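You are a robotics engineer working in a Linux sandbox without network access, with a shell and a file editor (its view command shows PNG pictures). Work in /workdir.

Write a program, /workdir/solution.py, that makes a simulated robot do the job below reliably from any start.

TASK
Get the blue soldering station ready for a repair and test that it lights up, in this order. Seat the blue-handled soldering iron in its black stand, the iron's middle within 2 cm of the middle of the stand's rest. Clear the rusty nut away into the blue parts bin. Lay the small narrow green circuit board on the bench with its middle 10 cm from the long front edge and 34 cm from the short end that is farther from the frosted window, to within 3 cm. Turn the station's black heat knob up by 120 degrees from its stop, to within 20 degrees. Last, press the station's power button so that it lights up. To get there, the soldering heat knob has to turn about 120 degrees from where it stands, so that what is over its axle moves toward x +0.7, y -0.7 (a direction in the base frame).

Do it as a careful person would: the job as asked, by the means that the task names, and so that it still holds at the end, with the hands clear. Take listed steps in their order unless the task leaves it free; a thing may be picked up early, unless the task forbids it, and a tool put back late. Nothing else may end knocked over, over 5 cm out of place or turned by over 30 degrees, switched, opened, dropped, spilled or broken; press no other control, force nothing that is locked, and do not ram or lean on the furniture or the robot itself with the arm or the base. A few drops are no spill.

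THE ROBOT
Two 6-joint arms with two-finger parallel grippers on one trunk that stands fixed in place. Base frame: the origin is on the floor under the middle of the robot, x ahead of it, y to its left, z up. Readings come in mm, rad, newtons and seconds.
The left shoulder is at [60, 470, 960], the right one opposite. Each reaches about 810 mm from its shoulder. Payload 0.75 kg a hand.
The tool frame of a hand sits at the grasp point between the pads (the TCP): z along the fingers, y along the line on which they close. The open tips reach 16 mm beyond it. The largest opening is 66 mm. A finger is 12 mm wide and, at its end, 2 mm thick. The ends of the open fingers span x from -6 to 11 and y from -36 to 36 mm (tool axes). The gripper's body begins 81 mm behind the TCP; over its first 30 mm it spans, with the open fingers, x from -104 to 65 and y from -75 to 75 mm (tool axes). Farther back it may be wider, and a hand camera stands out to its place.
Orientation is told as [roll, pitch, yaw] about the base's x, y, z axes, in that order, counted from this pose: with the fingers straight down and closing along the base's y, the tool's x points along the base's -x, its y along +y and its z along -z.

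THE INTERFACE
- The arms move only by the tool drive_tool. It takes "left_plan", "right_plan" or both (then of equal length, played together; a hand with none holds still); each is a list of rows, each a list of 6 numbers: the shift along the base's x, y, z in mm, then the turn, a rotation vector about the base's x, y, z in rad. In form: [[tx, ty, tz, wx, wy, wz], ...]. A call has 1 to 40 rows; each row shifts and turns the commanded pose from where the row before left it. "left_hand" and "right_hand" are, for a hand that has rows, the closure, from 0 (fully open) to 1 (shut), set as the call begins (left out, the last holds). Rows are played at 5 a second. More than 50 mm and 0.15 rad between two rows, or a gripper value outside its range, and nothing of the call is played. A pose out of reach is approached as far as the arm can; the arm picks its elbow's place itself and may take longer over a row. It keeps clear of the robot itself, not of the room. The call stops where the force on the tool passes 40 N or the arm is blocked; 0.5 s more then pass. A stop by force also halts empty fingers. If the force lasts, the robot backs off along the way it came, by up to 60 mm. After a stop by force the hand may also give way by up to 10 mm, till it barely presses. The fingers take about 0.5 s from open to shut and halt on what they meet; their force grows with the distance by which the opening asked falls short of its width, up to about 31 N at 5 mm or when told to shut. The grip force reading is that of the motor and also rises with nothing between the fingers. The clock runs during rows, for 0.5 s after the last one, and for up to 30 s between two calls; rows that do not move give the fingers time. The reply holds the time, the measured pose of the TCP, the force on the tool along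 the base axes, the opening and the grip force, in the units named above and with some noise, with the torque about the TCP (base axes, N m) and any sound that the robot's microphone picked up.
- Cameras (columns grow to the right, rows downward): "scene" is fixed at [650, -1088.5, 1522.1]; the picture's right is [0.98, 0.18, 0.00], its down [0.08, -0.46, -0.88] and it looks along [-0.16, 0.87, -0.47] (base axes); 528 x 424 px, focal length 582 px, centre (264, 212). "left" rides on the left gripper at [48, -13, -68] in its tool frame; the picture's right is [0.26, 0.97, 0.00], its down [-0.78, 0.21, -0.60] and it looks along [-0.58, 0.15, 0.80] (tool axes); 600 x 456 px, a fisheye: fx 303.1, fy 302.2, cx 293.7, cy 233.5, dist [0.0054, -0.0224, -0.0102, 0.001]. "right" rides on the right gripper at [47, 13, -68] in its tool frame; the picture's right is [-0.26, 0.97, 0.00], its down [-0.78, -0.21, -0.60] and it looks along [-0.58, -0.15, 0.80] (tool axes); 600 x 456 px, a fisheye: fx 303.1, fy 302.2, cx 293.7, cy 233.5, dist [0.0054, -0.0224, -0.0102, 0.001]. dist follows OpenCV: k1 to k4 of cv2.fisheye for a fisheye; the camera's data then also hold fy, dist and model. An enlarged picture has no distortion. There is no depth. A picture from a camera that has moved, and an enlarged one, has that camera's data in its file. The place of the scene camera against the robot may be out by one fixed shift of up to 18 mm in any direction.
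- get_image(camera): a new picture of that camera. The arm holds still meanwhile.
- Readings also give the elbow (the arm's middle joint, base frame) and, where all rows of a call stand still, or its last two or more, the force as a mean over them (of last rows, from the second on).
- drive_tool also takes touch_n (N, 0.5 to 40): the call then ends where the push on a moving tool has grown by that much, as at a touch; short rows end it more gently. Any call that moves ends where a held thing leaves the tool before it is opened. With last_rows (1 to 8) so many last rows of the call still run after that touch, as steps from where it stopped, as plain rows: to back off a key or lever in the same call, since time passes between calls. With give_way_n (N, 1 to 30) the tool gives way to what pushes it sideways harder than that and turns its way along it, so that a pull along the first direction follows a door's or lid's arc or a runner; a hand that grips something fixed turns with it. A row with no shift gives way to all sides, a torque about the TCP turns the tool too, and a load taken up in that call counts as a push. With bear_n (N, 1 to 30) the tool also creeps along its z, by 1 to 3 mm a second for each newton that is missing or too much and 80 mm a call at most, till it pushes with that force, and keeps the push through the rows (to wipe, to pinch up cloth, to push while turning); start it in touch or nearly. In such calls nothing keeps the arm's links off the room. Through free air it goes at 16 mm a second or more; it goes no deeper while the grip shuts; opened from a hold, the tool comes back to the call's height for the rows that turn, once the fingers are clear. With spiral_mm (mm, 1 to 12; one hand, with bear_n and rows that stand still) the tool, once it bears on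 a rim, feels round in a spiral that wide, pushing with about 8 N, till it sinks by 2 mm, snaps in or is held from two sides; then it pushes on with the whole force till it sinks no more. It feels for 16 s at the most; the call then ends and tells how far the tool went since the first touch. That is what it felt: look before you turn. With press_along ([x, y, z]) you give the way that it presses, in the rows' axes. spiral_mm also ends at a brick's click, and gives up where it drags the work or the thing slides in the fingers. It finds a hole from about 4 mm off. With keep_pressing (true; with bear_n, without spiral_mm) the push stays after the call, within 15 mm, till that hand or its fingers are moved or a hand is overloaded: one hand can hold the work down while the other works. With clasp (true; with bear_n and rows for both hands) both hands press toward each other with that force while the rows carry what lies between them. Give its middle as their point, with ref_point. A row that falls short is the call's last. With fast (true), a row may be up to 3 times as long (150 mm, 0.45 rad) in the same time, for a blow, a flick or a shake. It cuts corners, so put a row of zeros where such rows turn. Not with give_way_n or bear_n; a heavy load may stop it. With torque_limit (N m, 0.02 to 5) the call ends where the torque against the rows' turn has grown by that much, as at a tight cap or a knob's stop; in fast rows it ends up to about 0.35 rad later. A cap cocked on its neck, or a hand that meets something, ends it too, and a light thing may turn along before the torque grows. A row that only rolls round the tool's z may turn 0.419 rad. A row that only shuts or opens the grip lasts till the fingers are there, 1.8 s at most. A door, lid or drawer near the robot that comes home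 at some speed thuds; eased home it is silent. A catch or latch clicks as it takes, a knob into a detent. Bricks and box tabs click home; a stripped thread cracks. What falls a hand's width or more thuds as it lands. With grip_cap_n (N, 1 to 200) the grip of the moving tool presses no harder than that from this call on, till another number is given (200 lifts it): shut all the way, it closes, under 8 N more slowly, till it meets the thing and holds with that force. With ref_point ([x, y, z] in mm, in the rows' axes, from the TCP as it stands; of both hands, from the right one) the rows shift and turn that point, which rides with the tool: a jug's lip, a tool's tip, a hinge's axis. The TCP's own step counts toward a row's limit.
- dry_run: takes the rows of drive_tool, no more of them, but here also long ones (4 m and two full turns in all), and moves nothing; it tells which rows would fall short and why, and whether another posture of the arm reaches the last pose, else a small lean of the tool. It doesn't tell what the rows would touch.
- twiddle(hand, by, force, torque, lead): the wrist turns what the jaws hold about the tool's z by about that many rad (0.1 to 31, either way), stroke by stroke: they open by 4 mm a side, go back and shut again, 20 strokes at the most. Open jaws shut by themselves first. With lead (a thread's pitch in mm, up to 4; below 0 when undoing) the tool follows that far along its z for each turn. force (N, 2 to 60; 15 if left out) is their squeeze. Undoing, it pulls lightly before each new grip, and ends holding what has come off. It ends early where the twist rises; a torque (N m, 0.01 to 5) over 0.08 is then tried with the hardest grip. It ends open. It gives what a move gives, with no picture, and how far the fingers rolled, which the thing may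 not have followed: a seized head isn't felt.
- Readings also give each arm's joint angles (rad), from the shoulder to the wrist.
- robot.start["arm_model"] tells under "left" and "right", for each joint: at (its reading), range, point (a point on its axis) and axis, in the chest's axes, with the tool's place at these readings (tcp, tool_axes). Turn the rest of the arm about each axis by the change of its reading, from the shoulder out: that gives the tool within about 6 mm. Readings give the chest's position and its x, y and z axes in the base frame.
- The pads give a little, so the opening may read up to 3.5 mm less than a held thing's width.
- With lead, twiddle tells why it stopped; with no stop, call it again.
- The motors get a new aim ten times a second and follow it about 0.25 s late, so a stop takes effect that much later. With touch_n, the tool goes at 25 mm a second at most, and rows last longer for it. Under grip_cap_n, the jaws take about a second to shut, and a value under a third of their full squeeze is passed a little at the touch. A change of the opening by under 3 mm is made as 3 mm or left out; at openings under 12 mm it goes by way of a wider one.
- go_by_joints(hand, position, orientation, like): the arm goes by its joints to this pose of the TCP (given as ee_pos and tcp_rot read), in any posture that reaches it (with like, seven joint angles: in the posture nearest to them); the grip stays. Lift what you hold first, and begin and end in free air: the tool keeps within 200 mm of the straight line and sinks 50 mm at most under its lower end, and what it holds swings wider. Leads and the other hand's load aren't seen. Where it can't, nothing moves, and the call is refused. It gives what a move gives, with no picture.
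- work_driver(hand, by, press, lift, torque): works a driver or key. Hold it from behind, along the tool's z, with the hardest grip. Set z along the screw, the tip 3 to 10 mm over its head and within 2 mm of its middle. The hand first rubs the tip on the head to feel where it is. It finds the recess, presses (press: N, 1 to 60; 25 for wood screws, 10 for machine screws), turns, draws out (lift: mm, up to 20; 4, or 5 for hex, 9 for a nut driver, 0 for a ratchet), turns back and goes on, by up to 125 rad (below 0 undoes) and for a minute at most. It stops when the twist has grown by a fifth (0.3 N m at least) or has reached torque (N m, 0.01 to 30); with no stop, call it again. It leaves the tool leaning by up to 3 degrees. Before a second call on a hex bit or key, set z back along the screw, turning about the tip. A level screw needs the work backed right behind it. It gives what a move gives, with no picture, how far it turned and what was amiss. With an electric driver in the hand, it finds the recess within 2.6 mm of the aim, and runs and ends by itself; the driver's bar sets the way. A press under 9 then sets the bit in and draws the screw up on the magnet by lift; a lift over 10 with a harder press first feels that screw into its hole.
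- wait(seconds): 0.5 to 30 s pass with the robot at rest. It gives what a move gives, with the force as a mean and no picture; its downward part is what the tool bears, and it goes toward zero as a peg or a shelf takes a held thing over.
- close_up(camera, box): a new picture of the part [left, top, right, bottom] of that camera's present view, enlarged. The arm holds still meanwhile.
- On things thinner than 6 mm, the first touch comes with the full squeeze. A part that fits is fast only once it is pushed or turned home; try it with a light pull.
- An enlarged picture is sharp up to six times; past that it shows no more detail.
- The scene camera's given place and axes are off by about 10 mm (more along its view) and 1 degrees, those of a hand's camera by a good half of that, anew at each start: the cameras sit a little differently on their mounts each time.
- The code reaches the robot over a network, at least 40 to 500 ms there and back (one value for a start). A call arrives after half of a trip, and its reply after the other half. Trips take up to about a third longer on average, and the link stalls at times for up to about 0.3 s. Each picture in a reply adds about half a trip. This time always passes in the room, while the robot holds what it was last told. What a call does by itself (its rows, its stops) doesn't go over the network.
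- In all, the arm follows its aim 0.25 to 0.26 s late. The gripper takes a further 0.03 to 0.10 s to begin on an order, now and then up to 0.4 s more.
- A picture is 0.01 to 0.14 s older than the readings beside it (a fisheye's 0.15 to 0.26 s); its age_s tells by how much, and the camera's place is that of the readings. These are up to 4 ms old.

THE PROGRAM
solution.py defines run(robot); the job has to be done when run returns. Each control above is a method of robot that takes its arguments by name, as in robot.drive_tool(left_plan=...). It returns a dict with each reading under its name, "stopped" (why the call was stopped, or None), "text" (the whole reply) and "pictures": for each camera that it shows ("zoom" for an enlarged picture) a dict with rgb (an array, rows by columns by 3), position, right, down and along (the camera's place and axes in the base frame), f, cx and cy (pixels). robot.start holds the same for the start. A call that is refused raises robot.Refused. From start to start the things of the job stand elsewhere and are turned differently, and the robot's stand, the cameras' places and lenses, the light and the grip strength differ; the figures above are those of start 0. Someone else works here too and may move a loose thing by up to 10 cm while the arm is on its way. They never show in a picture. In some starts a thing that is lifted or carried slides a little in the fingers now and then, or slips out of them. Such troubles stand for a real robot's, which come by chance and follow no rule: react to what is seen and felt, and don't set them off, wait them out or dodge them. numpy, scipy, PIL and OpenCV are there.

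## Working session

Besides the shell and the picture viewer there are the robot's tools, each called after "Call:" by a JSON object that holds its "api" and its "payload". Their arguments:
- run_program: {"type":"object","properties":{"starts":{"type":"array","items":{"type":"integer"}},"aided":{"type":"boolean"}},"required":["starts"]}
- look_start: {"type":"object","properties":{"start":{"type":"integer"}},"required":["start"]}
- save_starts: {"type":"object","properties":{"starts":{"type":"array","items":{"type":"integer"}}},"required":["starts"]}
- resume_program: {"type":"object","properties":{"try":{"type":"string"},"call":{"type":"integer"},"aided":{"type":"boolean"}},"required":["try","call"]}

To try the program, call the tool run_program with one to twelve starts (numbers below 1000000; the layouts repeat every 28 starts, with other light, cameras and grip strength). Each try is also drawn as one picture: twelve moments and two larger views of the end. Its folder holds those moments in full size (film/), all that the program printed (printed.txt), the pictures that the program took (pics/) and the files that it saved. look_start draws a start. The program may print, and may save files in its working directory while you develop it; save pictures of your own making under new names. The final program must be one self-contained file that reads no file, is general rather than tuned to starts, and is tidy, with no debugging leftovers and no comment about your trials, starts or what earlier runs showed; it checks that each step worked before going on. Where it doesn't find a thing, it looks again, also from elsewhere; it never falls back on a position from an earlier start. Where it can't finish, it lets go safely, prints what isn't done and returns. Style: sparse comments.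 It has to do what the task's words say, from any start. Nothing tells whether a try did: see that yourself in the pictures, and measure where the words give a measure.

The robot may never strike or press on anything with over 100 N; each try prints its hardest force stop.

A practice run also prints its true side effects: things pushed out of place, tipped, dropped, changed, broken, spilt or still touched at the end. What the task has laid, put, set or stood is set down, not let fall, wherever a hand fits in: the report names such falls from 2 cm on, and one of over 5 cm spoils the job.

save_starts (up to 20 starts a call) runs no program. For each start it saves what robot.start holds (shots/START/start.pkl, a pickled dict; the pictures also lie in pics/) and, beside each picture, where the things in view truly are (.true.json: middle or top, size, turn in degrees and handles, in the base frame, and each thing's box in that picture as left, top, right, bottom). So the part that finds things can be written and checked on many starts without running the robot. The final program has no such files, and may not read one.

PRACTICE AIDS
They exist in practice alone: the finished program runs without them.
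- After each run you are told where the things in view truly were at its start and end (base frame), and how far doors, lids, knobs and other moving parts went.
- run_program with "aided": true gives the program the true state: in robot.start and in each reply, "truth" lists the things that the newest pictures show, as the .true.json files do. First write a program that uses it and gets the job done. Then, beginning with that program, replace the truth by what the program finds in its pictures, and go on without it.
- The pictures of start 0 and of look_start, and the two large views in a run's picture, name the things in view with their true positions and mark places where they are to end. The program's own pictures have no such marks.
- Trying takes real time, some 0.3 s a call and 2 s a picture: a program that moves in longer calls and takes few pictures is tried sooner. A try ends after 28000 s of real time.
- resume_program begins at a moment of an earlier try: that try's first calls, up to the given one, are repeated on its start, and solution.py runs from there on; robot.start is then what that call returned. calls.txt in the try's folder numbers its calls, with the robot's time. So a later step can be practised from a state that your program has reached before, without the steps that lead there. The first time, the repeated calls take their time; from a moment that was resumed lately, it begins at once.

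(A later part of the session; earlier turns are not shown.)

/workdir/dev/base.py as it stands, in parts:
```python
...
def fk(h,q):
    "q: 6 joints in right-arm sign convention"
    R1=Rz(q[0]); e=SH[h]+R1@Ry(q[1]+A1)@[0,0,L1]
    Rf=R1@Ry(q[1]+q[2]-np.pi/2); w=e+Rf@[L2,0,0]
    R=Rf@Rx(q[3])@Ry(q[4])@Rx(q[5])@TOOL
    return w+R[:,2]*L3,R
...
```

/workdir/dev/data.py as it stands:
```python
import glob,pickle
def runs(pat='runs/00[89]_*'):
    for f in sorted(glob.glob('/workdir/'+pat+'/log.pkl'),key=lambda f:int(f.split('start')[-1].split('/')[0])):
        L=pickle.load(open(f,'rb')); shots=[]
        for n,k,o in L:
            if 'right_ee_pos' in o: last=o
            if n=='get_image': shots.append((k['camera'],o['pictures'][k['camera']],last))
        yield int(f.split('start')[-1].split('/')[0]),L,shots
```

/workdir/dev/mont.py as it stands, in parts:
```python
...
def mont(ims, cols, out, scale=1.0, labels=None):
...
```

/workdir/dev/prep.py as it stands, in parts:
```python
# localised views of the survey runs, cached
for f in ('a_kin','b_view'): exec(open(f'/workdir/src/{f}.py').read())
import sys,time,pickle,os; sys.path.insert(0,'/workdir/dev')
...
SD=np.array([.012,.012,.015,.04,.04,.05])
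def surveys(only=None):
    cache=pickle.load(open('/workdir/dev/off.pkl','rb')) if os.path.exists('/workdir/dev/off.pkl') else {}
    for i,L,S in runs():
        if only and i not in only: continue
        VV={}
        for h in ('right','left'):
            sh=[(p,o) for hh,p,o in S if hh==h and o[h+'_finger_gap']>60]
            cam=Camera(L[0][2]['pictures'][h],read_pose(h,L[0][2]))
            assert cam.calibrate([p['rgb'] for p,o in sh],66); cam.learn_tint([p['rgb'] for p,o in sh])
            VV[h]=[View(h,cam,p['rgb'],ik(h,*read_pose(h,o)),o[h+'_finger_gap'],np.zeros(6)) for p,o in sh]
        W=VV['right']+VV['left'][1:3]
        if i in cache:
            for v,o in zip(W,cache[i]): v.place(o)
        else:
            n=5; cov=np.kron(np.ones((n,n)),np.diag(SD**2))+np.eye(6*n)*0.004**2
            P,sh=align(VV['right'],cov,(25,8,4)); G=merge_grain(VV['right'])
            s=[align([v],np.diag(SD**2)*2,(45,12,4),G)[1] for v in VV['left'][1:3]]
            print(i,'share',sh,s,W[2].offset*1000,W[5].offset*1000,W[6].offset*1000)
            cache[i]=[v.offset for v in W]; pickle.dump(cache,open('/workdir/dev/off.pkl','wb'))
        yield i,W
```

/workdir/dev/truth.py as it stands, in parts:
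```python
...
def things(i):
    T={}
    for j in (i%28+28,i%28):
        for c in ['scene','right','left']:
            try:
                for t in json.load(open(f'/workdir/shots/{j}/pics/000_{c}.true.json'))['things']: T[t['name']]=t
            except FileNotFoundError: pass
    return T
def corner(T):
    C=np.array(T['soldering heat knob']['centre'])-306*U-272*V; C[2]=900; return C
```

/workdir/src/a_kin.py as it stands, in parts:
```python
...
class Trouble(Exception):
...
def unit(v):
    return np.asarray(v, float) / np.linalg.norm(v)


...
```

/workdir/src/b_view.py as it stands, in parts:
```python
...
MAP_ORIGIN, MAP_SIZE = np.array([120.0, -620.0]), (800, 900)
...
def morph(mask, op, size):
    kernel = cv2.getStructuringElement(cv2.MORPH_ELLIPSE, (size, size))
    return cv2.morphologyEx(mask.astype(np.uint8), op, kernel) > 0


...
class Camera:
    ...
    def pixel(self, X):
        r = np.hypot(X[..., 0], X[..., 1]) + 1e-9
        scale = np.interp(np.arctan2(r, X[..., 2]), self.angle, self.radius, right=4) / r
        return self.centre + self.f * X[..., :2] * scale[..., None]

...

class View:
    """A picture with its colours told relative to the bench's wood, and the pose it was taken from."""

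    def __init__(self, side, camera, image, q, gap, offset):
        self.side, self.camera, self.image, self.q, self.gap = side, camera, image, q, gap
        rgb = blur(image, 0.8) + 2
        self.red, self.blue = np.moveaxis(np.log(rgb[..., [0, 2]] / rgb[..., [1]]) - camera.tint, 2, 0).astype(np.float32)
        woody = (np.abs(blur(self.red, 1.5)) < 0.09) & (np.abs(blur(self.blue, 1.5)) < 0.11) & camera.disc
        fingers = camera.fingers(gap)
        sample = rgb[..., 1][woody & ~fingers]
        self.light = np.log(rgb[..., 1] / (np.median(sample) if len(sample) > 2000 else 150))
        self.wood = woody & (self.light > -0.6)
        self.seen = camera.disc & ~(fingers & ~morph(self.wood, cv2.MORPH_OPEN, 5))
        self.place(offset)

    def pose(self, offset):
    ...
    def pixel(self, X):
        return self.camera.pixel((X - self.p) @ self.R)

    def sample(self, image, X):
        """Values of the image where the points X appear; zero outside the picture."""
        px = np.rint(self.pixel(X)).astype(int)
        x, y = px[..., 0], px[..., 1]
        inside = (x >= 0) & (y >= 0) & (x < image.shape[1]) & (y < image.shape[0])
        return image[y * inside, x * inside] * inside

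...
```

View /workdir/dev/a.png

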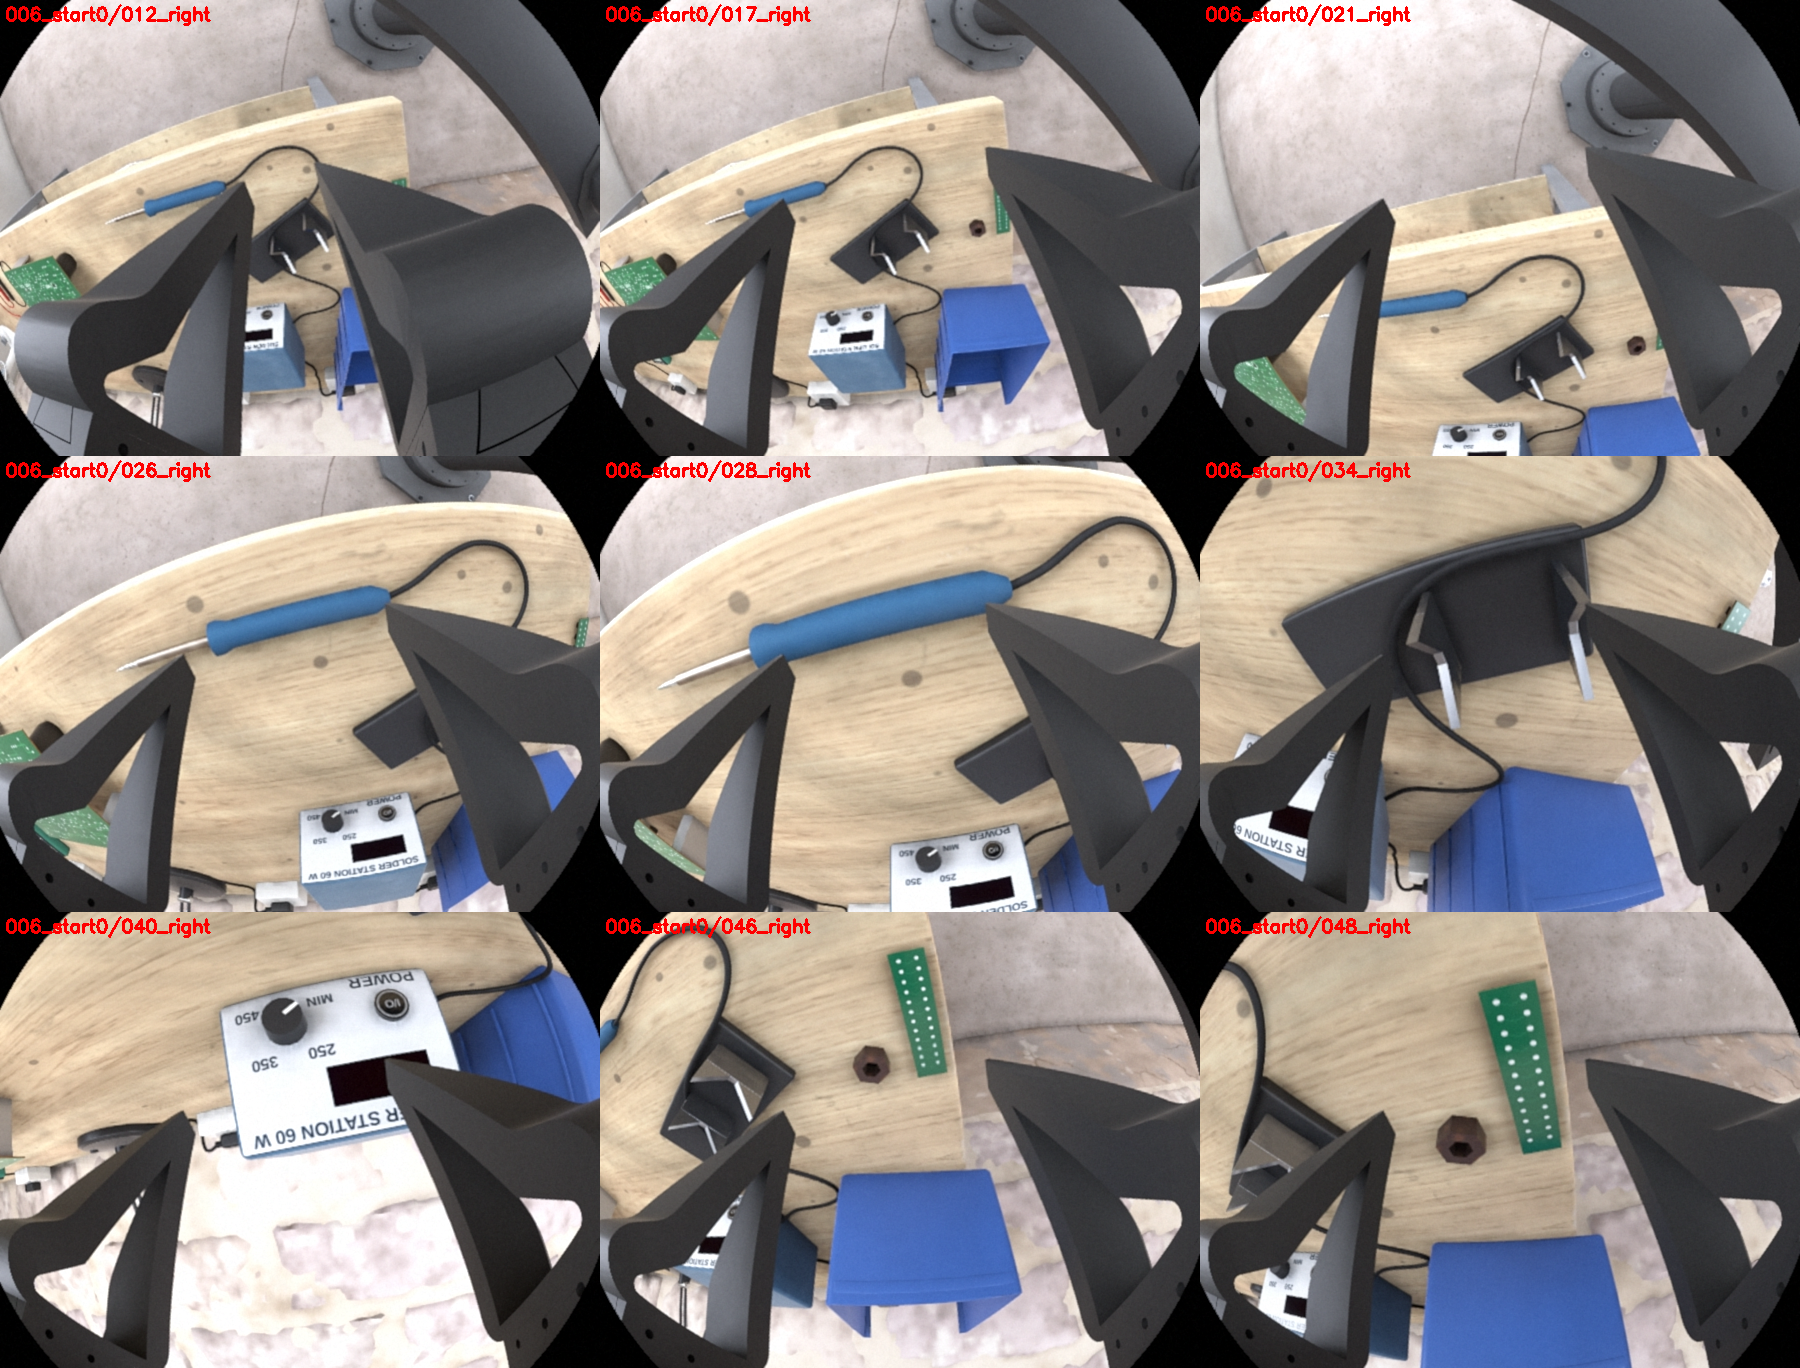

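```bash
cd /workdir; cat > src/c_things.py <<'EOF'


# ---------------------------------------------------------------- finding things

def colours(view):
    red, blue, light = view.red, view.blue, view.light
    grey = (np.abs(red + 0.1) < 0.2) & (np.abs(blue - 0.16) < 0.25) & ~view.wood
    bluish = (red < -0.27) & (blue > 0.27) & (light > -2)
    brown = (red > 0.08) & (blue < 0.2) & (light < -0.55) & (light > -2)
    return {"wood": view.wood, "green": (red < -0.3) & (blue < 0.12), "brown": brown,
            "steel": bluish & (blue < 0.2 - 0.55 * red), "navy": bluish & (blue >= 0.2 - 0.55 * red),
            "dark": (grey & (light < -0.6) | (light <= -2)) & ~brown, "pale": grey & (light >= -0.6)}


def box(x, y, z):
    return np.array(list(itertools.product(x, y, z)), float)


def rod(sections, n=12):
    """A round body along x, from (x, radius) pairs."""
    angles = np.arange(n) * 2 * np.pi / n
    return np.array([(x, r * np.cos(a), r * np.sin(a)) for x, r in sections for a in angles])


def mirrored(corners):
    return [np.array(corners, float) * [1, s, 1] for s in (-1, 1)]


class Shape:
    """Convex parts, each with a score for every colour that may show where it appears."""

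    def __init__(self, height, footprint, turns, *layers):
        self.height, self.footprint, self.turns = height, np.array(footprint, float), turns
        self.scores = [scores for scores, _ in layers]
        self.parts = [(k + 1, part) for k, (_, parts) in enumerate(layers) for part in parts]
        self.corners = np.concatenate([part for _, part in self.parts])
        self.radius = np.linalg.norm(self.corners, axis=1).max()


FOREIGN = {"wood": -1, "pale": -1, "green": -1, "brown": -1, "steel": -1, "navy": -1}
V_PLATES = [np.array([(x + t, y, z) for t in (-2, 2) for y, z in ((0, -21), (21, -21), (21, 18), (0, 0))]) for x in (-28, 28)]

IRON = Shape(11, (-101, 24, 11), 2,
             ({**FOREIGN, "steel": 1, "navy": 0}, [rod([(-101, 6), (-88, 10.5), (12, 10.5)]), rod([(12, 10), (21, 12), (24, 11)])]),
             ({"pale": 1, "dark": 0.2, "wood": -0.3, "steel": -1}, [rod([(24, 3.5), (85, 3), (102, 0.5)], 6)]))
STAND = Shape(31, (-46, 104, 35), 2,
              ({**FOREIGN, "dark": 1, "steel": 0, "brown": 0}, [box((-46, 104), (-35, 35), (-31, -21))]),
              ({"dark": 1, "pale": 3, "brown": 1, "wood": -1}, [half for plate in V_PLATES for half in mirrored(plate)]))
NUT = Shape(6, (-11, 11, 11), 1,
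            ({**FOREIGN, "brown": 1, "dark": 0.2}, [rod([(-6, 12), (6, 12)], 6)[:, [1, 2, 0]]]))
BOARD = Shape(3.5, (-42, 42, 10), 1,
              ({**FOREIGN, "green": 1, "pale": 0.3}, [box((-42.5, 42.5), (-10, 10), (1.5, 3.5))]))
BIN = Shape(62, (-117, 117, 75), 2,
            ({**FOREIGN, "navy": 1, "steel": 0.2},
             [box((-117, 117), (-73, 73), (-62, 0)), box((-117, -112), (-75, 75), (0, 63)),
              *mirrored([(x, y, z) for y in (70, 75) for x, z in ((-117, 0), (117, 0), (117, 63), (-117, 63))])]))
STATION = Shape(26, (0, 150, 65), 2,
                ({**FOREIGN, "steel": 1, "navy": 0, "pale": -0.3}, [box((0, 150), (-65, 65), (-26, 69))]),
                ({**FOREIGN, "pale": 1, "dark": -0.3, "steel": -0.3}, [box((0, 0), (-63, 63), (-24, 67))]),
                ({"dark": 2, "pale": -2, "wood": -2}, [rod([(-15, 10.5), (0, 11)]) + [0, -26, 0], rod([(-2, 8), (0, 8)]) + [0, 34, 0],
                                                      box((0, 0), (-13, 45), (27, 47))]))


class Thing:
    def __init__(self, shape, p, R, score=0.0, quality=0.0, seen=0.0):
        self.shape, self.p, self.R = shape, np.asarray(p, float), R
        self.score, self.quality, self.seen = score, quality, seen

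    def world(self, X):
        return self.p + np.asarray(X) @ self.R.T


def evidence(view, scores):
    return (sum(view.colours[name] * np.float32(score) for name, score in scores.items()) * view.seen).astype(np.float32)


class Cutout:
    """A view's evidence for a shape, redrawn without distortion around the place where it is expected."""

    def __init__(self, view, shape, centre, size=160):
        distance = np.linalg.norm(centre - view.p)
        z = (centre - view.p) / distance
        x = unit(np.cross(view.R[:, 1], z))
        reach = np.tan(min(np.arcsin(min((1.1 * shape.radius + 15) / distance, 1)), 1.1))
        self.p, self.R, self.f, self.size = view.p, np.c_[x, np.cross(z, x), z], size / 2 / reach, size
        self.weight = (distance / self.f) ** 2 * 200 / max(distance, 120)
        grid = (np.arange(size) - size / 2) / self.f
        px = view.pixel(view.p + np.dstack(np.meshgrid(grid, grid, [1.0])) @ self.R.T).astype(np.float32)
        layers = [evidence(view, scores) for scores in shape.scores] + [view.seen.astype(np.float32)]
        *self.layers, self.seen = [cv2.remap(layer, px, None, cv2.INTER_LINEAR) for layer in layers]

    def draw(self, shape, p, R):
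        label = np.zeros((self.size, self.size), np.uint8)
        for layer, part in shape.parts:
            X = (part @ R.T + p - self.p) @ self.R
            px = X[:, :2] / np.maximum(X[:, 2:], 10) * self.f + self.size / 2
            cv2.fillConvexPoly(label, cv2.convexHull((px * 16).astype(np.int32)), layer, shift=4)
        return label

    def score(self, shape, p, R):
        label = self.draw(shape, p, R)
        return self.weight * sum(layer[label == k + 1].sum() for k, layer in enumerate(self.layers))


def fit(guess, views, moves=None, first_step=8.0):
    """Shift and turn a thing till its outline fits the views. Each move is a shift and a turn, for about 1 mm."""
    shape = guess.shape
    if moves is None:
        moves = [[*guess.R[:, 0], 0, 0, 0], [*guess.R[:, 1], 0, 0, 0], [0, 0, 0, 0, 0, 1.5 / shape.radius]]
    moves = np.array(moves, float)
    cutouts = [Cutout(view, shape, guess.p) for view in views]
    cutouts = [c for c in cutouts if c.seen[c.draw(shape, guess.p, guess.R) > 0].any()]

    def pose(x):
        return guess.p + x @ moves[:, :3], Rotation.from_rotvec(x @ moves[:, 3:]).as_matrix() @ guess.R

    def score(x):
        return sum(c.score(shape, *pose(x)) for c in cutouts)

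    x, step = np.zeros(len(moves)), first_step
    best, ways = score(x), [np.array(w) for w in itertools.product((-1, 0, 1), repeat=len(moves)) if 0 < np.abs(w).sum() < 3]
    for _ in range(40):
        before = best
        for way in ways:
            value = score(x + step * way)
            if value > best:
                best, x = value, x + step * way
        step /= 1 if best > before else 2
        if step < 0.4:
            break
    shown = [(c, c.seen[c.draw(shape, *pose(x)) > 0]) for c in cutouts]
    area = sum(c.weight * seen.sum() for c, seen in shown)
    return Thing(shape, *pose(x), best, best / (area + 1e-6), max([seen.mean() for _, seen in shown if seen.size], default=0))


def plan_grid(cell, height):
    axes = [MAP_ORIGIN[i] + np.arange(0, MAP_SIZE[i], cell) for i in (0, 1)]
    return np.dstack(np.meshgrid(*axes, [height]))


def search(shape, views, allowed, height, tries=3):
    """The best fit among the places where the plan view at that height resembles the shape's footprint."""
    cell = 2 if shape.radius < 120 else 4
    X = plan_grid(cell, TOP + height)
    votes = sum(view.sample(evidence(view, shape.scores[0]), X) for view in views)
    plan = (votes / (0.3 + sum(view.sample(view.seen, X) * 1.0 for view in views))).astype(np.float32)
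    back, front, side = shape.footprint
    middle, length = (front + back) / 2, (front - back) / 2
    span = np.arange(-(n := int(np.hypot(length, side) + 14) // cell), n + 1) * cell
    yaws, maps = np.arange(0, np.pi, np.pi / 24 if length > 2 * 11 else np.pi), []
    for yaw in yaws:
        local = np.abs(np.dstack(np.meshgrid(span, span)) @ rz(yaw)[:2, :2]) - [length, side]
        inner, ring = local.max(2) <= 0, (local.max(2) > 3) & (local.max(2) < 13)
        maps.append(cv2.filter2D(plan + 1, -1, inner / inner.sum() - 0.8 * ring / ring.sum()))
    strength, found = np.max(maps, 0) * allowed(X), []
    for _ in range(tries):
        at = np.unravel_index(strength.argmax(), strength.shape)
        if strength[at] < 0.3:
            break
        yaw = yaws[np.argmax([m[at] for m in maps])]
        for R in [rz(yaw + k * np.pi) for k in range(shape.turns)] + [rz(yaw + np.pi / 6)] * (len(yaws) == 1):
            found.append(fit(Thing(shape, [*(X[at] - R[:, 0] * middle)[:2], TOP + shape.height], R), views))
        if strength[at] > 1.2 and max(thing.quality for thing in found) > 0.7:
            break
        strength[np.linalg.norm(X - X[at], axis=2) < length + 10] = 0
    return max(found, key=lambda thing: thing.score, default=None)


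def find_bench(views):
    """The corner nearest to the robot, and axes along the long front edge, into the depth and up."""
    X = plan_grid(2, TOP)
    wood = sum(view.sample(morph(view.wood & view.seen, cv2.MORPH_OPEN, 5), X) * 1 for view in views)
    floor = sum(view.sample(morph(view.colours["pale"] & view.seen, cv2.MORPH_OPEN, 5), X) * 1 for view in views)
    _, labels, stats, _ = cv2.connectedComponentsWithStats(morph(wood > 2 * floor, cv2.MORPH_OPEN, 7).astype(np.uint8))
    if len(stats) < 2:
        raise Trouble("the bench is not in sight")
    top = labels == 1 + stats[1:, cv2.CC_STAT_AREA].argmax()
    rim = top & ~morph(top, cv2.MORPH_ERODE, 3) & (sum(view.sample(view.seen, X) * 1 for view in views) > 0)
    rim, body = X[rim], X[top]

    def edge(normal):
        depth = rim @ normal
        low = np.percentile(body @ normal, 3)
        count, bins = np.histogram(depth, np.arange(low - 90, low + 20, 1.0))
        count = np.convolve(count, np.ones(5), "same")
        return count.max(), bins[count.argmax()] + 0.5

    ahead = np.arctan2(*body.mean(0)[1::-1])
    axes = [rz(yaw) for yaw in ahead + np.radians(np.arange(-85, -5, 0.5))]
    R = max(axes, key=lambda R: edge(R[:, 0])[0] + edge(R[:, 1])[0])
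    (end, u), (front, v) = edge(R[:, 0]), edge(R[:, 1])
    if end < 25 or front < 60:
        raise Trouble("the bench's edges are not in sight")
    return R @ [u, v, TOP], R
EOF
sed -i 's/        self.place(offset)\n\n    def pose/XX/' src/b_view.py
python3 - <<'EOF'
s=open('/workdir/src/b_view.py').read()
s=s.replace("""        self.seen = camera.disc & ~(fingers & ~morph(self.wood, cv2.MORPH_OPEN, 5))
""","""        self.seen = camera.disc & ~(fingers & ~morph(self.wood, cv2.MORPH_OPEN, 5))
        self.colours = colours(self)
""")
open('/workdir/src/b_view.py','w').write(s)
s=open('/workdir/dev/prep.py').read()
s=s.replace("('a_kin','b_view')","('a_kin','b_view','c_things')")
s+='''
def overlay(v,things,gain=1.0):
    im=np.clip(v.image[...,::-1]*gain,0,255).astype(np.uint8).copy()
    for t in things:
        if t is None: continue
        for layer,part in t.shape.parts:
            X=t.world(part); d=unit(X.mean(0)-v.p); a=unit(np.cross(d,[.1,.2,1])); b=np.cross(d,a); Y=X-v.p
            if (Y@d).min()<5: continue
            idx=cv2.convexHull((np.c_[Y@a,Y@b]/(Y@d)[:,None]).astype(np.float32),returnPoints=False)[:,0]
            Q=np.concatenate([np.linspace(X[i],X[j],8) for i,j in zip(idx,np.roll(idx,-1))])
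            cv2.polylines(im,[(np.clip(v.pixel(Q),-2000,2000)*16).astype(np.int32)],True,[(0,255,0),(0,0,255),(255,0,255)][layer-1],1,cv2.LINE_AA,4)
    return im
'''
open('/workdir/dev/prep.py','w').write(s)
EOF
cat > dev/t14.py <<'EOF'
exec(open('dev/prep.py').read())
for i,W in surveys([2,8,10,22]):
    v=W[6]; T=things(i); C=corner(T)
    for v in (W[2],W[4],W[6]):
        s=''
        for nm,P in (('stn',C+280*U+330*V+[0,0,95]),('iron',np.array(T['soldering iron']['centre'])-40*U),('bin',np.array(T['salvage bin']['centre'])-60*V-[0,0,30])):
            px=v.pixel(P).astype(int)
            if 5<px[0]<595 and 5<px[1]<450:
                sl=np.s_[px[1]-12:px[1]+12,px[0]-12:px[0]+12]; m=(v.colours['steel']|v.colours['navy'])[sl]
                if m.sum()>20: s+=' %s r %.2f b %.2f l %.2f'%(nm,*[np.median(a[sl][m]) for a in (v.red,v.blue,v.light)])
        print(i,v.side,s)
EOF
python3 dev/t14.py
```

```text
2 right  stn r -0.30 b 0.35 l -0.37 iron r -0.53 b 0.48 l -0.70
2 right  stn r -0.28 b 0.34 l -0.31 iron r -0.47 b 0.45 l -0.72 bin r -0.51 b 0.82 l -1.14
2 left  stn r -0.28 b 0.32 l -0.26 iron r -0.47 b 0.45 l -0.60 bin r -0.37 b 0.74 l -1.12
8 right  stn r -0.29 b 0.35 l -0.35 bin r -0.49 b 0.73 l -0.48
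8 right  bin r -0.50 b 0.74 l -0.49
8 left  stn r -0.29 b 0.32 l -0.27
10 right  stn r -0.32 b 0.37 l -0.42 iron r -0.58 b 0.50 l -0.66
10 right  stn r -0.29 b 0.35 l -0.35 iron r -0.41 b 0.42 l -0.75 bin r -0.49 b 0.76 l -0.86
10 left  stn r -0.28 b 0.33 l -0.28 iron r -0.50 b 0.46 l -0.51
22 right  stn r -0.35 b 0.38 l -0.43 iron r -0.58 b 0.49 l -0.47
22 right  stn r -0.32 b 0.36 l -0.32 iron r -0.53 b 0.47 l -0.45 bin r -0.49 b 0.71 l -0.48
22 left  stn r -0.28 b 0.31 l -0.24 iron r -0.46 b 0.42 l -0.65 bin r -0.44 b 0.67 l -0.39
```

```bash
cd /workdir; python3 - <<'EOF'
s=open('/workdir/src/c_things.py').read()
s=s.replace("""    grey = (np.abs(red + 0.1) < 0.2) & (np.abs(blue - 0.16) < 0.25) & ~view.wood
    bluish = (red < -0.27) & (blue > 0.27) & (light > -2)
""","""    bluish = (blue - red > np.where(light < -1, 0.75, 0.52)) & (blue > 0.22) & (light > -2)
    grey = (np.abs(red + 0.1) < 0.2) & (np.abs(blue - 0.18) < 0.27) & ~view.wood & ~bluish
""").replace("blue < 0.2 - 0.55 * red","blue < 0.26 - 0.7 * red").replace("blue >= 0.2 - 0.55 * red","blue >= 0.26 - 0.7 * red")
open('/workdir/src/c_things.py','w').write(s)
s=open('/workdir/src/b_view.py').read()
s=s.replace("""class View:
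""","""def offset_doubt(side, q, angle, shift):
    \"\"\"Covariance of joint offsets that turn the hand by about that angle, yet shift the TCP only that far.\"\"\"
    J = np.array([(fk(side, q + e)[0] - fk(side, q)[0]) / 1e-5 for e in np.eye(6) * 1e-5]).T
    return np.linalg.inv(np.eye(6) / angle**2 + J.T @ J / shift**2)


class View:
""")
open('/workdir/src/b_view.py','w').write(s)
s=open('/workdir/dev/prep.py').read()
s=s.replace("np.diag(SD**2))+","offset_doubt('right',W[2].q,.05,3))+").replace("np.diag(SD**2)*2","offset_doubt('left',v.q,.06,8)")
open('/workdir/dev/prep.py','w').write(s)
EOF
rm dev/off.pkl
cat > dev/t15.py <<'EOF'
exec(open('dev/prep.py').read())
ims=[]; only=[int(a) for a in sys.argv[1:]]
for i,W in surveys(only):
    T=things(i); C=corner(T); t0=time.time(); Wr=W[:5]
    c,B=find_bench(Wr); yaw=np.degrees(np.arctan2(B[1,0],B[0,0]))
    s=f'{i:2d} corner {(c-C)@B} yaw {yaw:.1f}'
    on=lambda X: (((X-c)@B)[...,0]>-10)&(((X-c)@B)[...,1]>-10)&(((X-c)@B)[...,0]<600)&(((X-c)@B)[...,1]<560)
    F=[]
    for nm,sh,h,key,off in (('iron',IRON,11,'soldering iron',0),('stand',STAND,8,'iron stand',90),('nut',NUT,6,'rusty nut',0),('pcb',BOARD,7,'green circuit board',0),('bin',BIN,50,'salvage bin',90),('stn',STATION,95,'soldering heat knob',45)):
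        t1=time.time(); t=search(sh,W if nm=='bin' else Wr,on,h); F.append(t)
        if t is None: s+=f'\n   {nm} NONE'; continue
        if key not in T: continue
        p=t.world([-12,-26,0]) if nm=='stn' else t.p
        y=np.degrees(np.arctan2(t.R[1,0],t.R[0,0]))-off-T[key].get('yaw',0)
        s+=f"\n   {nm:5s} {(p-T[key].get('centre',T[key].get('top')))@B} yaw {(y+180)%360-180:6.1f} q {t.quality:.2f} seen {t.seen:.2f} t {time.time()-t1:.1f}"
    print(s); ims+=[overlay(v,F) for v in (W[0],W[2],W[4],W[6])]
mont.mont(ims[:12],4,'dev/a.png',0.8)
EOF
python3 dev/t15.py 2 10 22
```

```text
2 share 0.8242774566473988 [np.float64(0.7058823529411765), np.float64(0.7959183673469388)] [  7.2   9.5 -20.9 -22.7  39.9 -31.6] [ -3.7 -39.   57.9  -5.4 -13.6 -25.6] [ -7.1 -21.6  29.1  -2.4   1.6 -31.7]
 2 corner [ -3.9 -10.6   0. ] yaw -44.8
   iron  [-5.8 -3.2  0. ] yaw    0.4 q 0.50 seen 1.00 t 1.0
   stand [-4.5 -6.7  0. ] yaw    0.5 q 0.93 seen 1.00 t 0.6
   nut   [-5.4 -3.8  0. ] yaw  150.0 q 0.66 seen 1.00 t 0.4
   pcb   [-5.5 -4.9  0.5] yaw    1.0 q 0.93 seen 1.00 t 0.4
   bin   [-4.2  0.4  0. ] yaw  179.3 q 0.86 seen 1.00 t 1.1
   stn   [-5.4 -7.8  0. ] yaw   -1.7 q 0.82 seen 1.00 t 0.4
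10 share 0.8181818181818182 [np.float64(0.8723404255319149), np.float64(0.8129496402877698)] [  1.8  -4.8   7.2  -8.4 -38.   16.9] [   2.3   60.7 -107.2   25.7   56.3   14. ] [   6.5   66.  -119.    21.2   66.2   18.7]
10 corner [ 9.1 -2.2  0. ] yaw -44.8
   iron  [ 3.   6.2 -1. ] yaw    0.8 q 0.59 seen 1.00 t 1.0
   stand [5.5 5.5 0. ] yaw   -0.1 q 0.92 seen 1.00 t 0.6
   nut   [4.6 3.9 0. ] yaw  -42.6 q 0.59 seen 1.00 t 0.4
   pcb   [4.7 3.7 0.5] yaw    0.0 q 0.86 seen 1.00 t 0.4
   bin   [7.9 9.7 0. ] yaw  179.9 q 0.76 seen 0.99 t 1.2
   stn   [ 5.2 -0.9  0. ] yaw   -0.2 q 0.81 seen 1.00 t 0.4
22 share 0.8448795180722891 [np.float64(0.8314606741573034), np.float64(0.83)] [-10.6  -1.7  -2.5  30.4 -31.8 -79.8] [ 54.6  45.9 -99.1 -61.4 106.6  36.6] [ 54.1  12.4 -43.6 -66.1  74.4  42.4]
22 corner [ 4.5 -1.   0. ] yaw -44.8
   iron  [-46.7 340.2   0. ] yaw   -1.7 q 0.96 seen 1.00 t 1.0
   stand [4.3 5.6 0. ] yaw   -1.4 q 0.93 seen 1.00 t 0.5
   nut   [2.8 4.2 0. ] yaw   89.4 q 0.63 seen 1.00 t 0.4
   pcb   [3.  3.4 0.5] yaw    0.0 q 0.91 seen 1.00 t 0.4
   bin   [2.6 9.7 0. ] yaw  179.9 q 0.90 seen 1.00 t 0.9
   stn   [4.1 4.5 0. ] yaw    0.7 q 0.84 seen 1.00 t 0.4
```

View /workdir/dev/a.png

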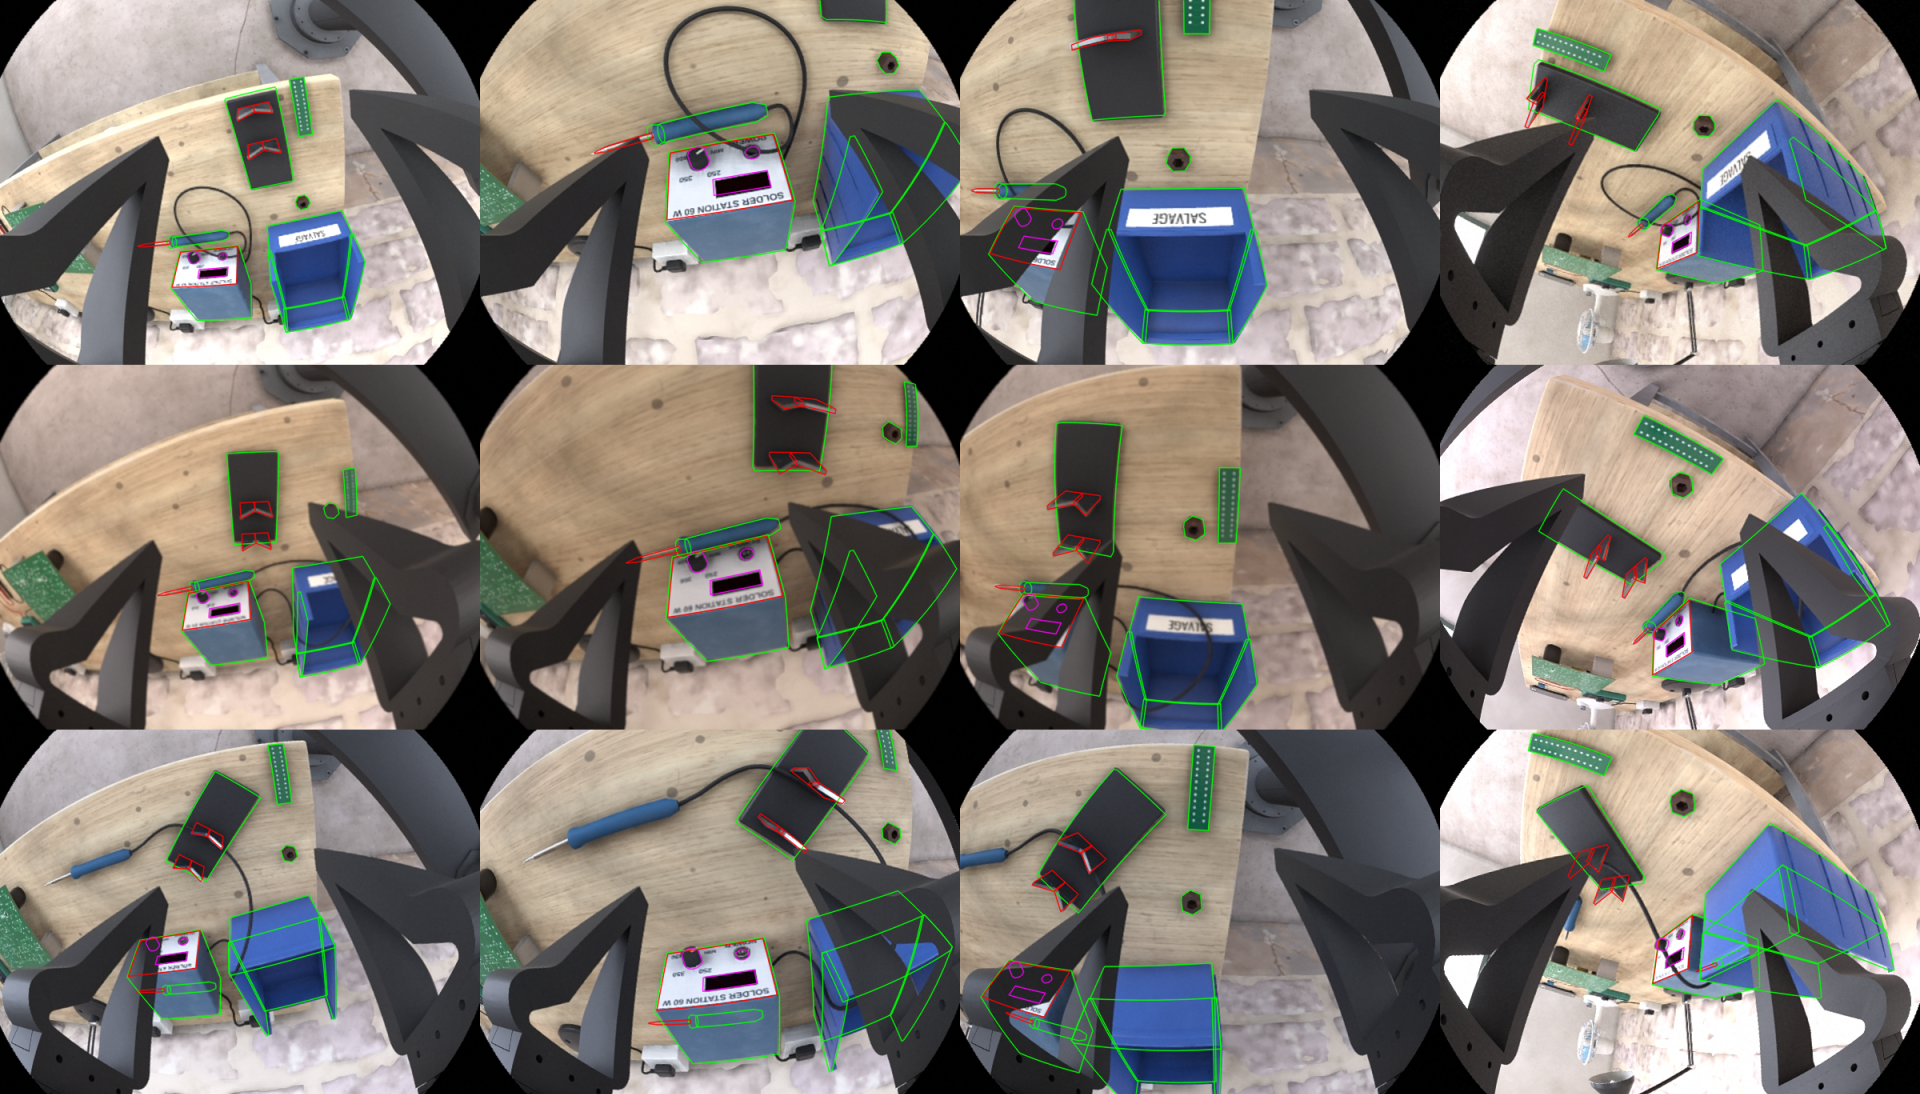

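```bash
cd /workdir; cat > dev/t16.py <<'EOF'
exec(open('dev/prep.py').read())
ims=[]
PAL={'wood':(170,200,230),'green':(0,200,0),'brown':(0,0,255),'steel':(255,200,0),'navy':(255,0,0),'dark':(0,0,0),'pale':(255,255,255)}
for i,W in surveys([2,8,10,22,16,24]):
    T=things(i); v=W[1] if i not in (2,10) else W[2]
    im=np.full(v.image.shape,128,np.uint8)
    for k,c in PAL.items(): im[v.colours[k]]=c
    x,y=v.pixel(np.array(T['soldering iron']['centre'])).astype(int); x=np.clip(x,130,470); y=max(y,50)
    ims+=[v.image[y-50:y+50,x-130:x+130,::-1],im[y-50:y+50,x-130:x+130]]
mont.mont([np.ascontiguousarray(a) for a in ims],4,'dev/a.png',1.8)
EOF
python3 dev/t16.py
```

```text
8 share 0.7924050632911392 [np.float64(0.8632478632478633), np.float64(0.8344827586206897)] [ -3.2   1.   -5.8  10.2  -6.  -28.5] [ 11.3 -14.4  20.1 -28.  -13.3  -9.8] [  9.6 -19.7  31.8 -24.3 -20.3 -11. ]
16 share 0.8226164079822617 [np.float64(0.9122807017543859), np.float64(0.7591240875912408)] [-21.3  -3.6   6.5  59.5  24.  -42.4] [-36.3   1.5   7.5  75.2  -4.3 -46.6] [-33.7   5.5   2.8  79.2  -3.2 -43.1]
24 share 0.892526690391459 [np.float64(0.7802197802197802), np.float64(0.7985611510791367)] [ 10.3  11.2 -20.4 -27.3  -4.3  15.2] [-34.2  -3.6  10.9  69.6 -37.8 -69.4] [-32.7  15.2 -25.   69.8 -14.5 -63.8]
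```

View /workdir/dev/a.png

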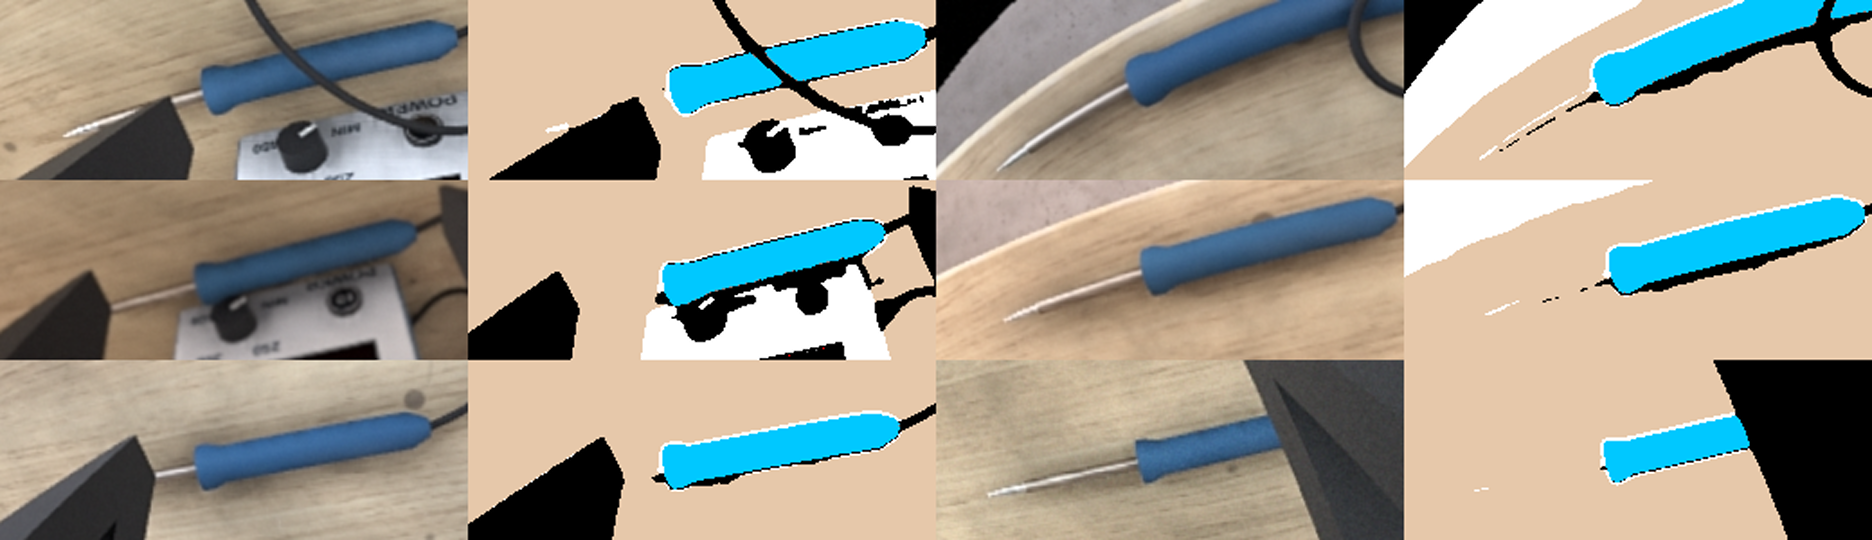

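```bash
cd /workdir; python3 - <<'EOF'
s=open('/workdir/src/c_things.py').read()
s=s.replace("""             ({**FOREIGN, "steel": 1, "navy": 0}, [rod([(-101, 6), (-88, 10.5), (12, 10.5)]), rod([(12, 10), (21, 12), (24, 11)])]),
             ({"pale": 1, "dark": 0.2, "wood": -0.3, "steel": -1}, [rod([(24, 3.5), (85, 3), (102, 0.5)], 6)]))""",
"""             ({**FOREIGN, "steel": 1, "navy": 0, "pale": -0.3},
              [rod([(-101, 6), (-88, 10.3), (12, 10)]), rod([(12, 10), (21, 12), (24, 11)])]),
             ({"dark": 1.5, "wood": -1, "steel": -1}, [rod([(-114, 2.5), (-103, 2.5)], 6)]))""")
s=s.replace("box((-117, 117), (-73, 73), (-62, 0)), box((-117, -112), (-75, 75), (0, 63)),","box((-113, 113), (-71, 71), (-62, 0)), box((-116, -112), (-75, 75), (0, 63)),")
s=s.replace("((-117, 0), (117, 0), (117, 63), (-117, 63))","((-113, 0), (113, 0), (116, 63), (-116, 63))")
s=s.replace("""        yaw = yaws[np.argmax([m[at] for m in maps])]
        for R in [rz(yaw + k * np.pi) for k in range(shape.turns)] + [rz(yaw + np.pi / 6)] * (len(yaws) == 1):
            found.append(fit(Thing(shape, [*(X[at] - R[:, 0] * middle)[:2], TOP + shape.height], R), views))
        if strength[at] > 1.2 and max(thing.quality for thing in found) > 0.7:
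            break
        strength[np.linalg.norm(X - X[at], axis=2) < length + 10] = 0
    return max(found, key=lambda thing: thing.score, default=None)
""","""        yaw = yaws[np.argmax([m[at] for m in maps])]
        turned = [rz(yaw + k * np.pi) for k in range(shape.turns)] + [rz(yaw + np.pi / 6)] * (len(yaws) == 1)
        fits = [fit(Thing(shape, [*(X[at] - R[:, 0] * middle)[:2], TOP + shape.height], R), views) for R in turned]
        best = max(fits, key=lambda thing: thing.score)
        best.strength = strength[at]
        found.append((best.quality + strength[at], best))
        if found[-1][0] > 1.9:
            break
        strength[np.linalg.norm(X - X[at], axis=2) < length + 10] = 0
    return max(found, key=lambda pair: pair[0], default=(0, None))[1]
""")
s+='''

def hidden_by(thing, eye, X):
    """Whether the thing's bounding box lies between the eye and the points X."""
    start, way = (eye - thing.p) @ thing.R, (X - eye) @ thing.R + 1e-9
    ends = np.stack([(thing.shape.corners.min(0) - start) / way, (thing.shape.corners.max(0) - start) / way])
    near, far = ends.min(0).max(-1), ends.max(0).min(-1)
    return (near < far) & (near < 1)


def trace_lead(views, bench, walls):
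    """Points that look like a thin dark line from several places, and like nothing else from any."""
    corner, axes = bench
    grid = np.stack(np.meshgrid(np.arange(-80, 520, 4.0), np.arange(-100, 440, 4.0), np.arange(2, 190, 4.0)), -1)
    X = (corner + grid.reshape(-1, 3) @ axes.T).astype(np.float32)
    masks = []
    for view in views:
        black = (view.colours["dark"] | view.colours["brown"]) & view.seen
        closed = cv2.morphologyEx(np.where(view.seen, view.light, -3).astype(np.float32), cv2.MORPH_CLOSE, np.ones((19, 19)))
        thin = morph(view.colours["dark"] & view.seen & (view.light < closed - 0.3), cv2.MORPH_DILATE, 7)
        clear = view.seen & ~morph(black, cv2.MORPH_DILATE, 7)
        X = X[~view.sample(clear & view.wood, X)]
        masks.append((thin, clear))
    votes, sight = np.zeros(len(X)), np.zeros(X.shape)
    for view, (thin, clear) in zip(views, masks):
        open_ = ~np.any([hidden_by(wall, view.p, X) for wall in walls], 0)
        hit = view.sample(thin, X)
        votes += hit - 100.0 * (view.sample(clear, X) & open_)
        sight += hit[:, None] * (X - view.p) / np.linalg.norm(X - view.p, axis=1, keepdims=True)
    return X[(votes >= 2) & (np.linalg.norm(sight, axis=1) < 0.992 * votes)]
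'''
open('/workdir/src/c_things.py','w').write(s)
s=open('/workdir/dev/t15.py').read()
s=s.replace("'salvage bin',90","'salvage bin',-90").replace("t.world([-12,-26,0])","t.world([-8,-26,0])")
s=s.replace("""s+=f"\\n   {nm:5s} {(p-T[key].get('centre',T[key].get('top')))@B} yaw {(y+180)%360-180:6.1f} q {t.quality:.2f} seen {t.seen:.2f} t {time.time()-t1:.1f}\"""",
"""s+=f" |{nm} {((p-T[key].get('centre',T[key].get('top')))@B)[:2].round().astype(int)} {((y+30)%60-30 if nm=='nut' else (y+180)%360-180):.0f} q{t.quality:.2f} s{t.strength:.2f}\"""")
s=s.replace("    print(s); ims+=[overlay(v,F) for v in (W[0],W[2],W[4],W[6])]\nmont.mont(ims[:12],4,'dev/a.png',0.8)","""    t1=time.time(); X=trace_lead(W,(c,B),F[4:6]); print(s,len(X),'%.1f'%(time.time()-t1))
    ims.append(planview((c,B),F,X,i))
mont.mont(ims,5,'dev/a.png',1)""")
open('/workdir/dev/t15.py','w').write(s)
open('/workdir/dev/prep.py','a').write('''
def planview(bench,F,X,label='',k=0.6,extra=None):
    c,B=bench; im=np.full((int(620*k),int(660*k),3),235,np.uint8)
    f=lambda P:(((np.atleast_2d(P)-c)@B)[:,:2]*[k,-k]+[100*k,500*k]).astype(np.int32)
    cv2.polylines(im,[f(c+np.array([[0,600,0],[0,0,0],[700,0,0]])@B.T)],False,(120,120,120))
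    for t in F:
        if t is not None:
            for l,part in t.shape.parts: cv2.polylines(im,[cv2.convexHull(f(t.world(part)))],True,(0,0,0))
    if len(X):
        X=X[np.argsort(X[:,2])]; col=cv2.applyColorMap(np.clip((X[:,2]-TOP)*1.6,0,255).astype(np.uint8),cv2.COLORMAP_JET)[:,0]
        for p,cc in zip(f(X),col): cv2.circle(im,tuple(map(int,p)),1,tuple(map(int,cc)),-1)
    if extra is not None:
        for p in f(extra): cv2.circle(im,tuple(map(int,p)),1,(255,0,255),-1)
    cv2.putText(im,str(label),(5,20),0,0.6,(0,0,255),2); return im
''')
EOF
python3 dev/t15.py | grep -v share
```

```text
 2 corner [ -3.9 -10.6   0. ] yaw -44.8 |iron [-8 -3] 2 q0.66 s1.64 |stand [-4 -7] 1 q0.93 s1.71 |nut [-5 -4] -30 q0.66 s1.62 |pcb [-5 -5] 1 q0.93 s1.55 |bin [-5 -2] -0 q0.88 s0.69 |stn [-5 -4] -2 q0.82 s1.30 10716 1.9
 4 corner [ 4.4 -7.7  0. ] yaw -44.3 |iron [1 1] 1 q0.69 s1.69 |stand [ 6 -1] 1 q0.87 s1.76 |nut [2 0] -28 q0.78 s1.51 |pcb [ 3 -1] 0 q0.88 s1.75 |bin [4 2] 0 q0.93 s1.02 |stn [4 4] 2 q0.76 s1.37 10277 1.8
 6 corner [-0.3 -2.2  0. ] yaw -45.2 |iron [-2  1] 3 q0.65 s1.65 |stand [ 0 -1] 1 q0.90 s1.69 |nut [1 0] -22 q0.56 s1.43 |pcb [0 0] 0 q0.89 s1.75 |bin [2 3] -0 q0.95 s1.01 |stn [0 1] 1 q0.76 s1.34 10613 1.9
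 7 corner [ -5.7 -10.5   0. ] yaw -44.8 |iron [-10  -3] 1 q0.68 s1.56 |stand [-5 -4] 0 q0.92 s1.56 |nut [-7 -6] -28 q0.69 s1.56 |pcb [-7 -7] 1 q0.89 s1.36 |bin [-4 -4] 0 q0.91 s0.97 |stn [-9 -5] 0 q0.78 s1.37 11829 2.0
 8 corner [  1.7 -72.    0. ] yaw -44.9 |iron [-9  2] 0 q0.69 s1.51 |stand [0 3] -1 q0.93 s1.57 |nut [-1  1] -25 q0.61 s1.60 |pcb [0 1] 0 q0.91 s1.71 |bin [1 4] 0 q0.93 s0.94 |stn [-1  2] -2 q0.80 s1.25 11170 1.7
10 corner [ 9.1 -2.2  0. ] yaw -44.8 |iron [4 7] 3 q0.75 s1.46 |stand [5 6] -0 q0.92 s1.75 |nut [5 4] 17 q0.59 s1.53 |pcb [5 4] 0 q0.86 s1.43 |bin [7 5] -0 q0.77 s0.99 |stn [5 3] -0 q0.81 s1.31 10163 1.6
13 corner [5.1 2.6 0. ] yaw -45.2 |iron [4 5] 1 q0.72 s1.66 |stand [7 7] -0 q0.90 s1.70 |nut [6 6] -26 q0.70 s1.48 |pcb [5 6] 0 q0.91 s1.77 |bin [8 9] -1 q0.94 s0.98 |stn [6 9] 2 q0.80 s1.34 12522 1.6Traceback (most recent call last):
  File "/workdir/dev/t15.py", line 5, in <module>
    c,B=find_bench(Wr); yaw=np.degrees(np.arctan2(B[1,0],B[0,0]))
        ~~~~~~~~~~^^^^
  File "<string>", line 197, in find_bench
Trouble: the bench's edges are not in sight
```

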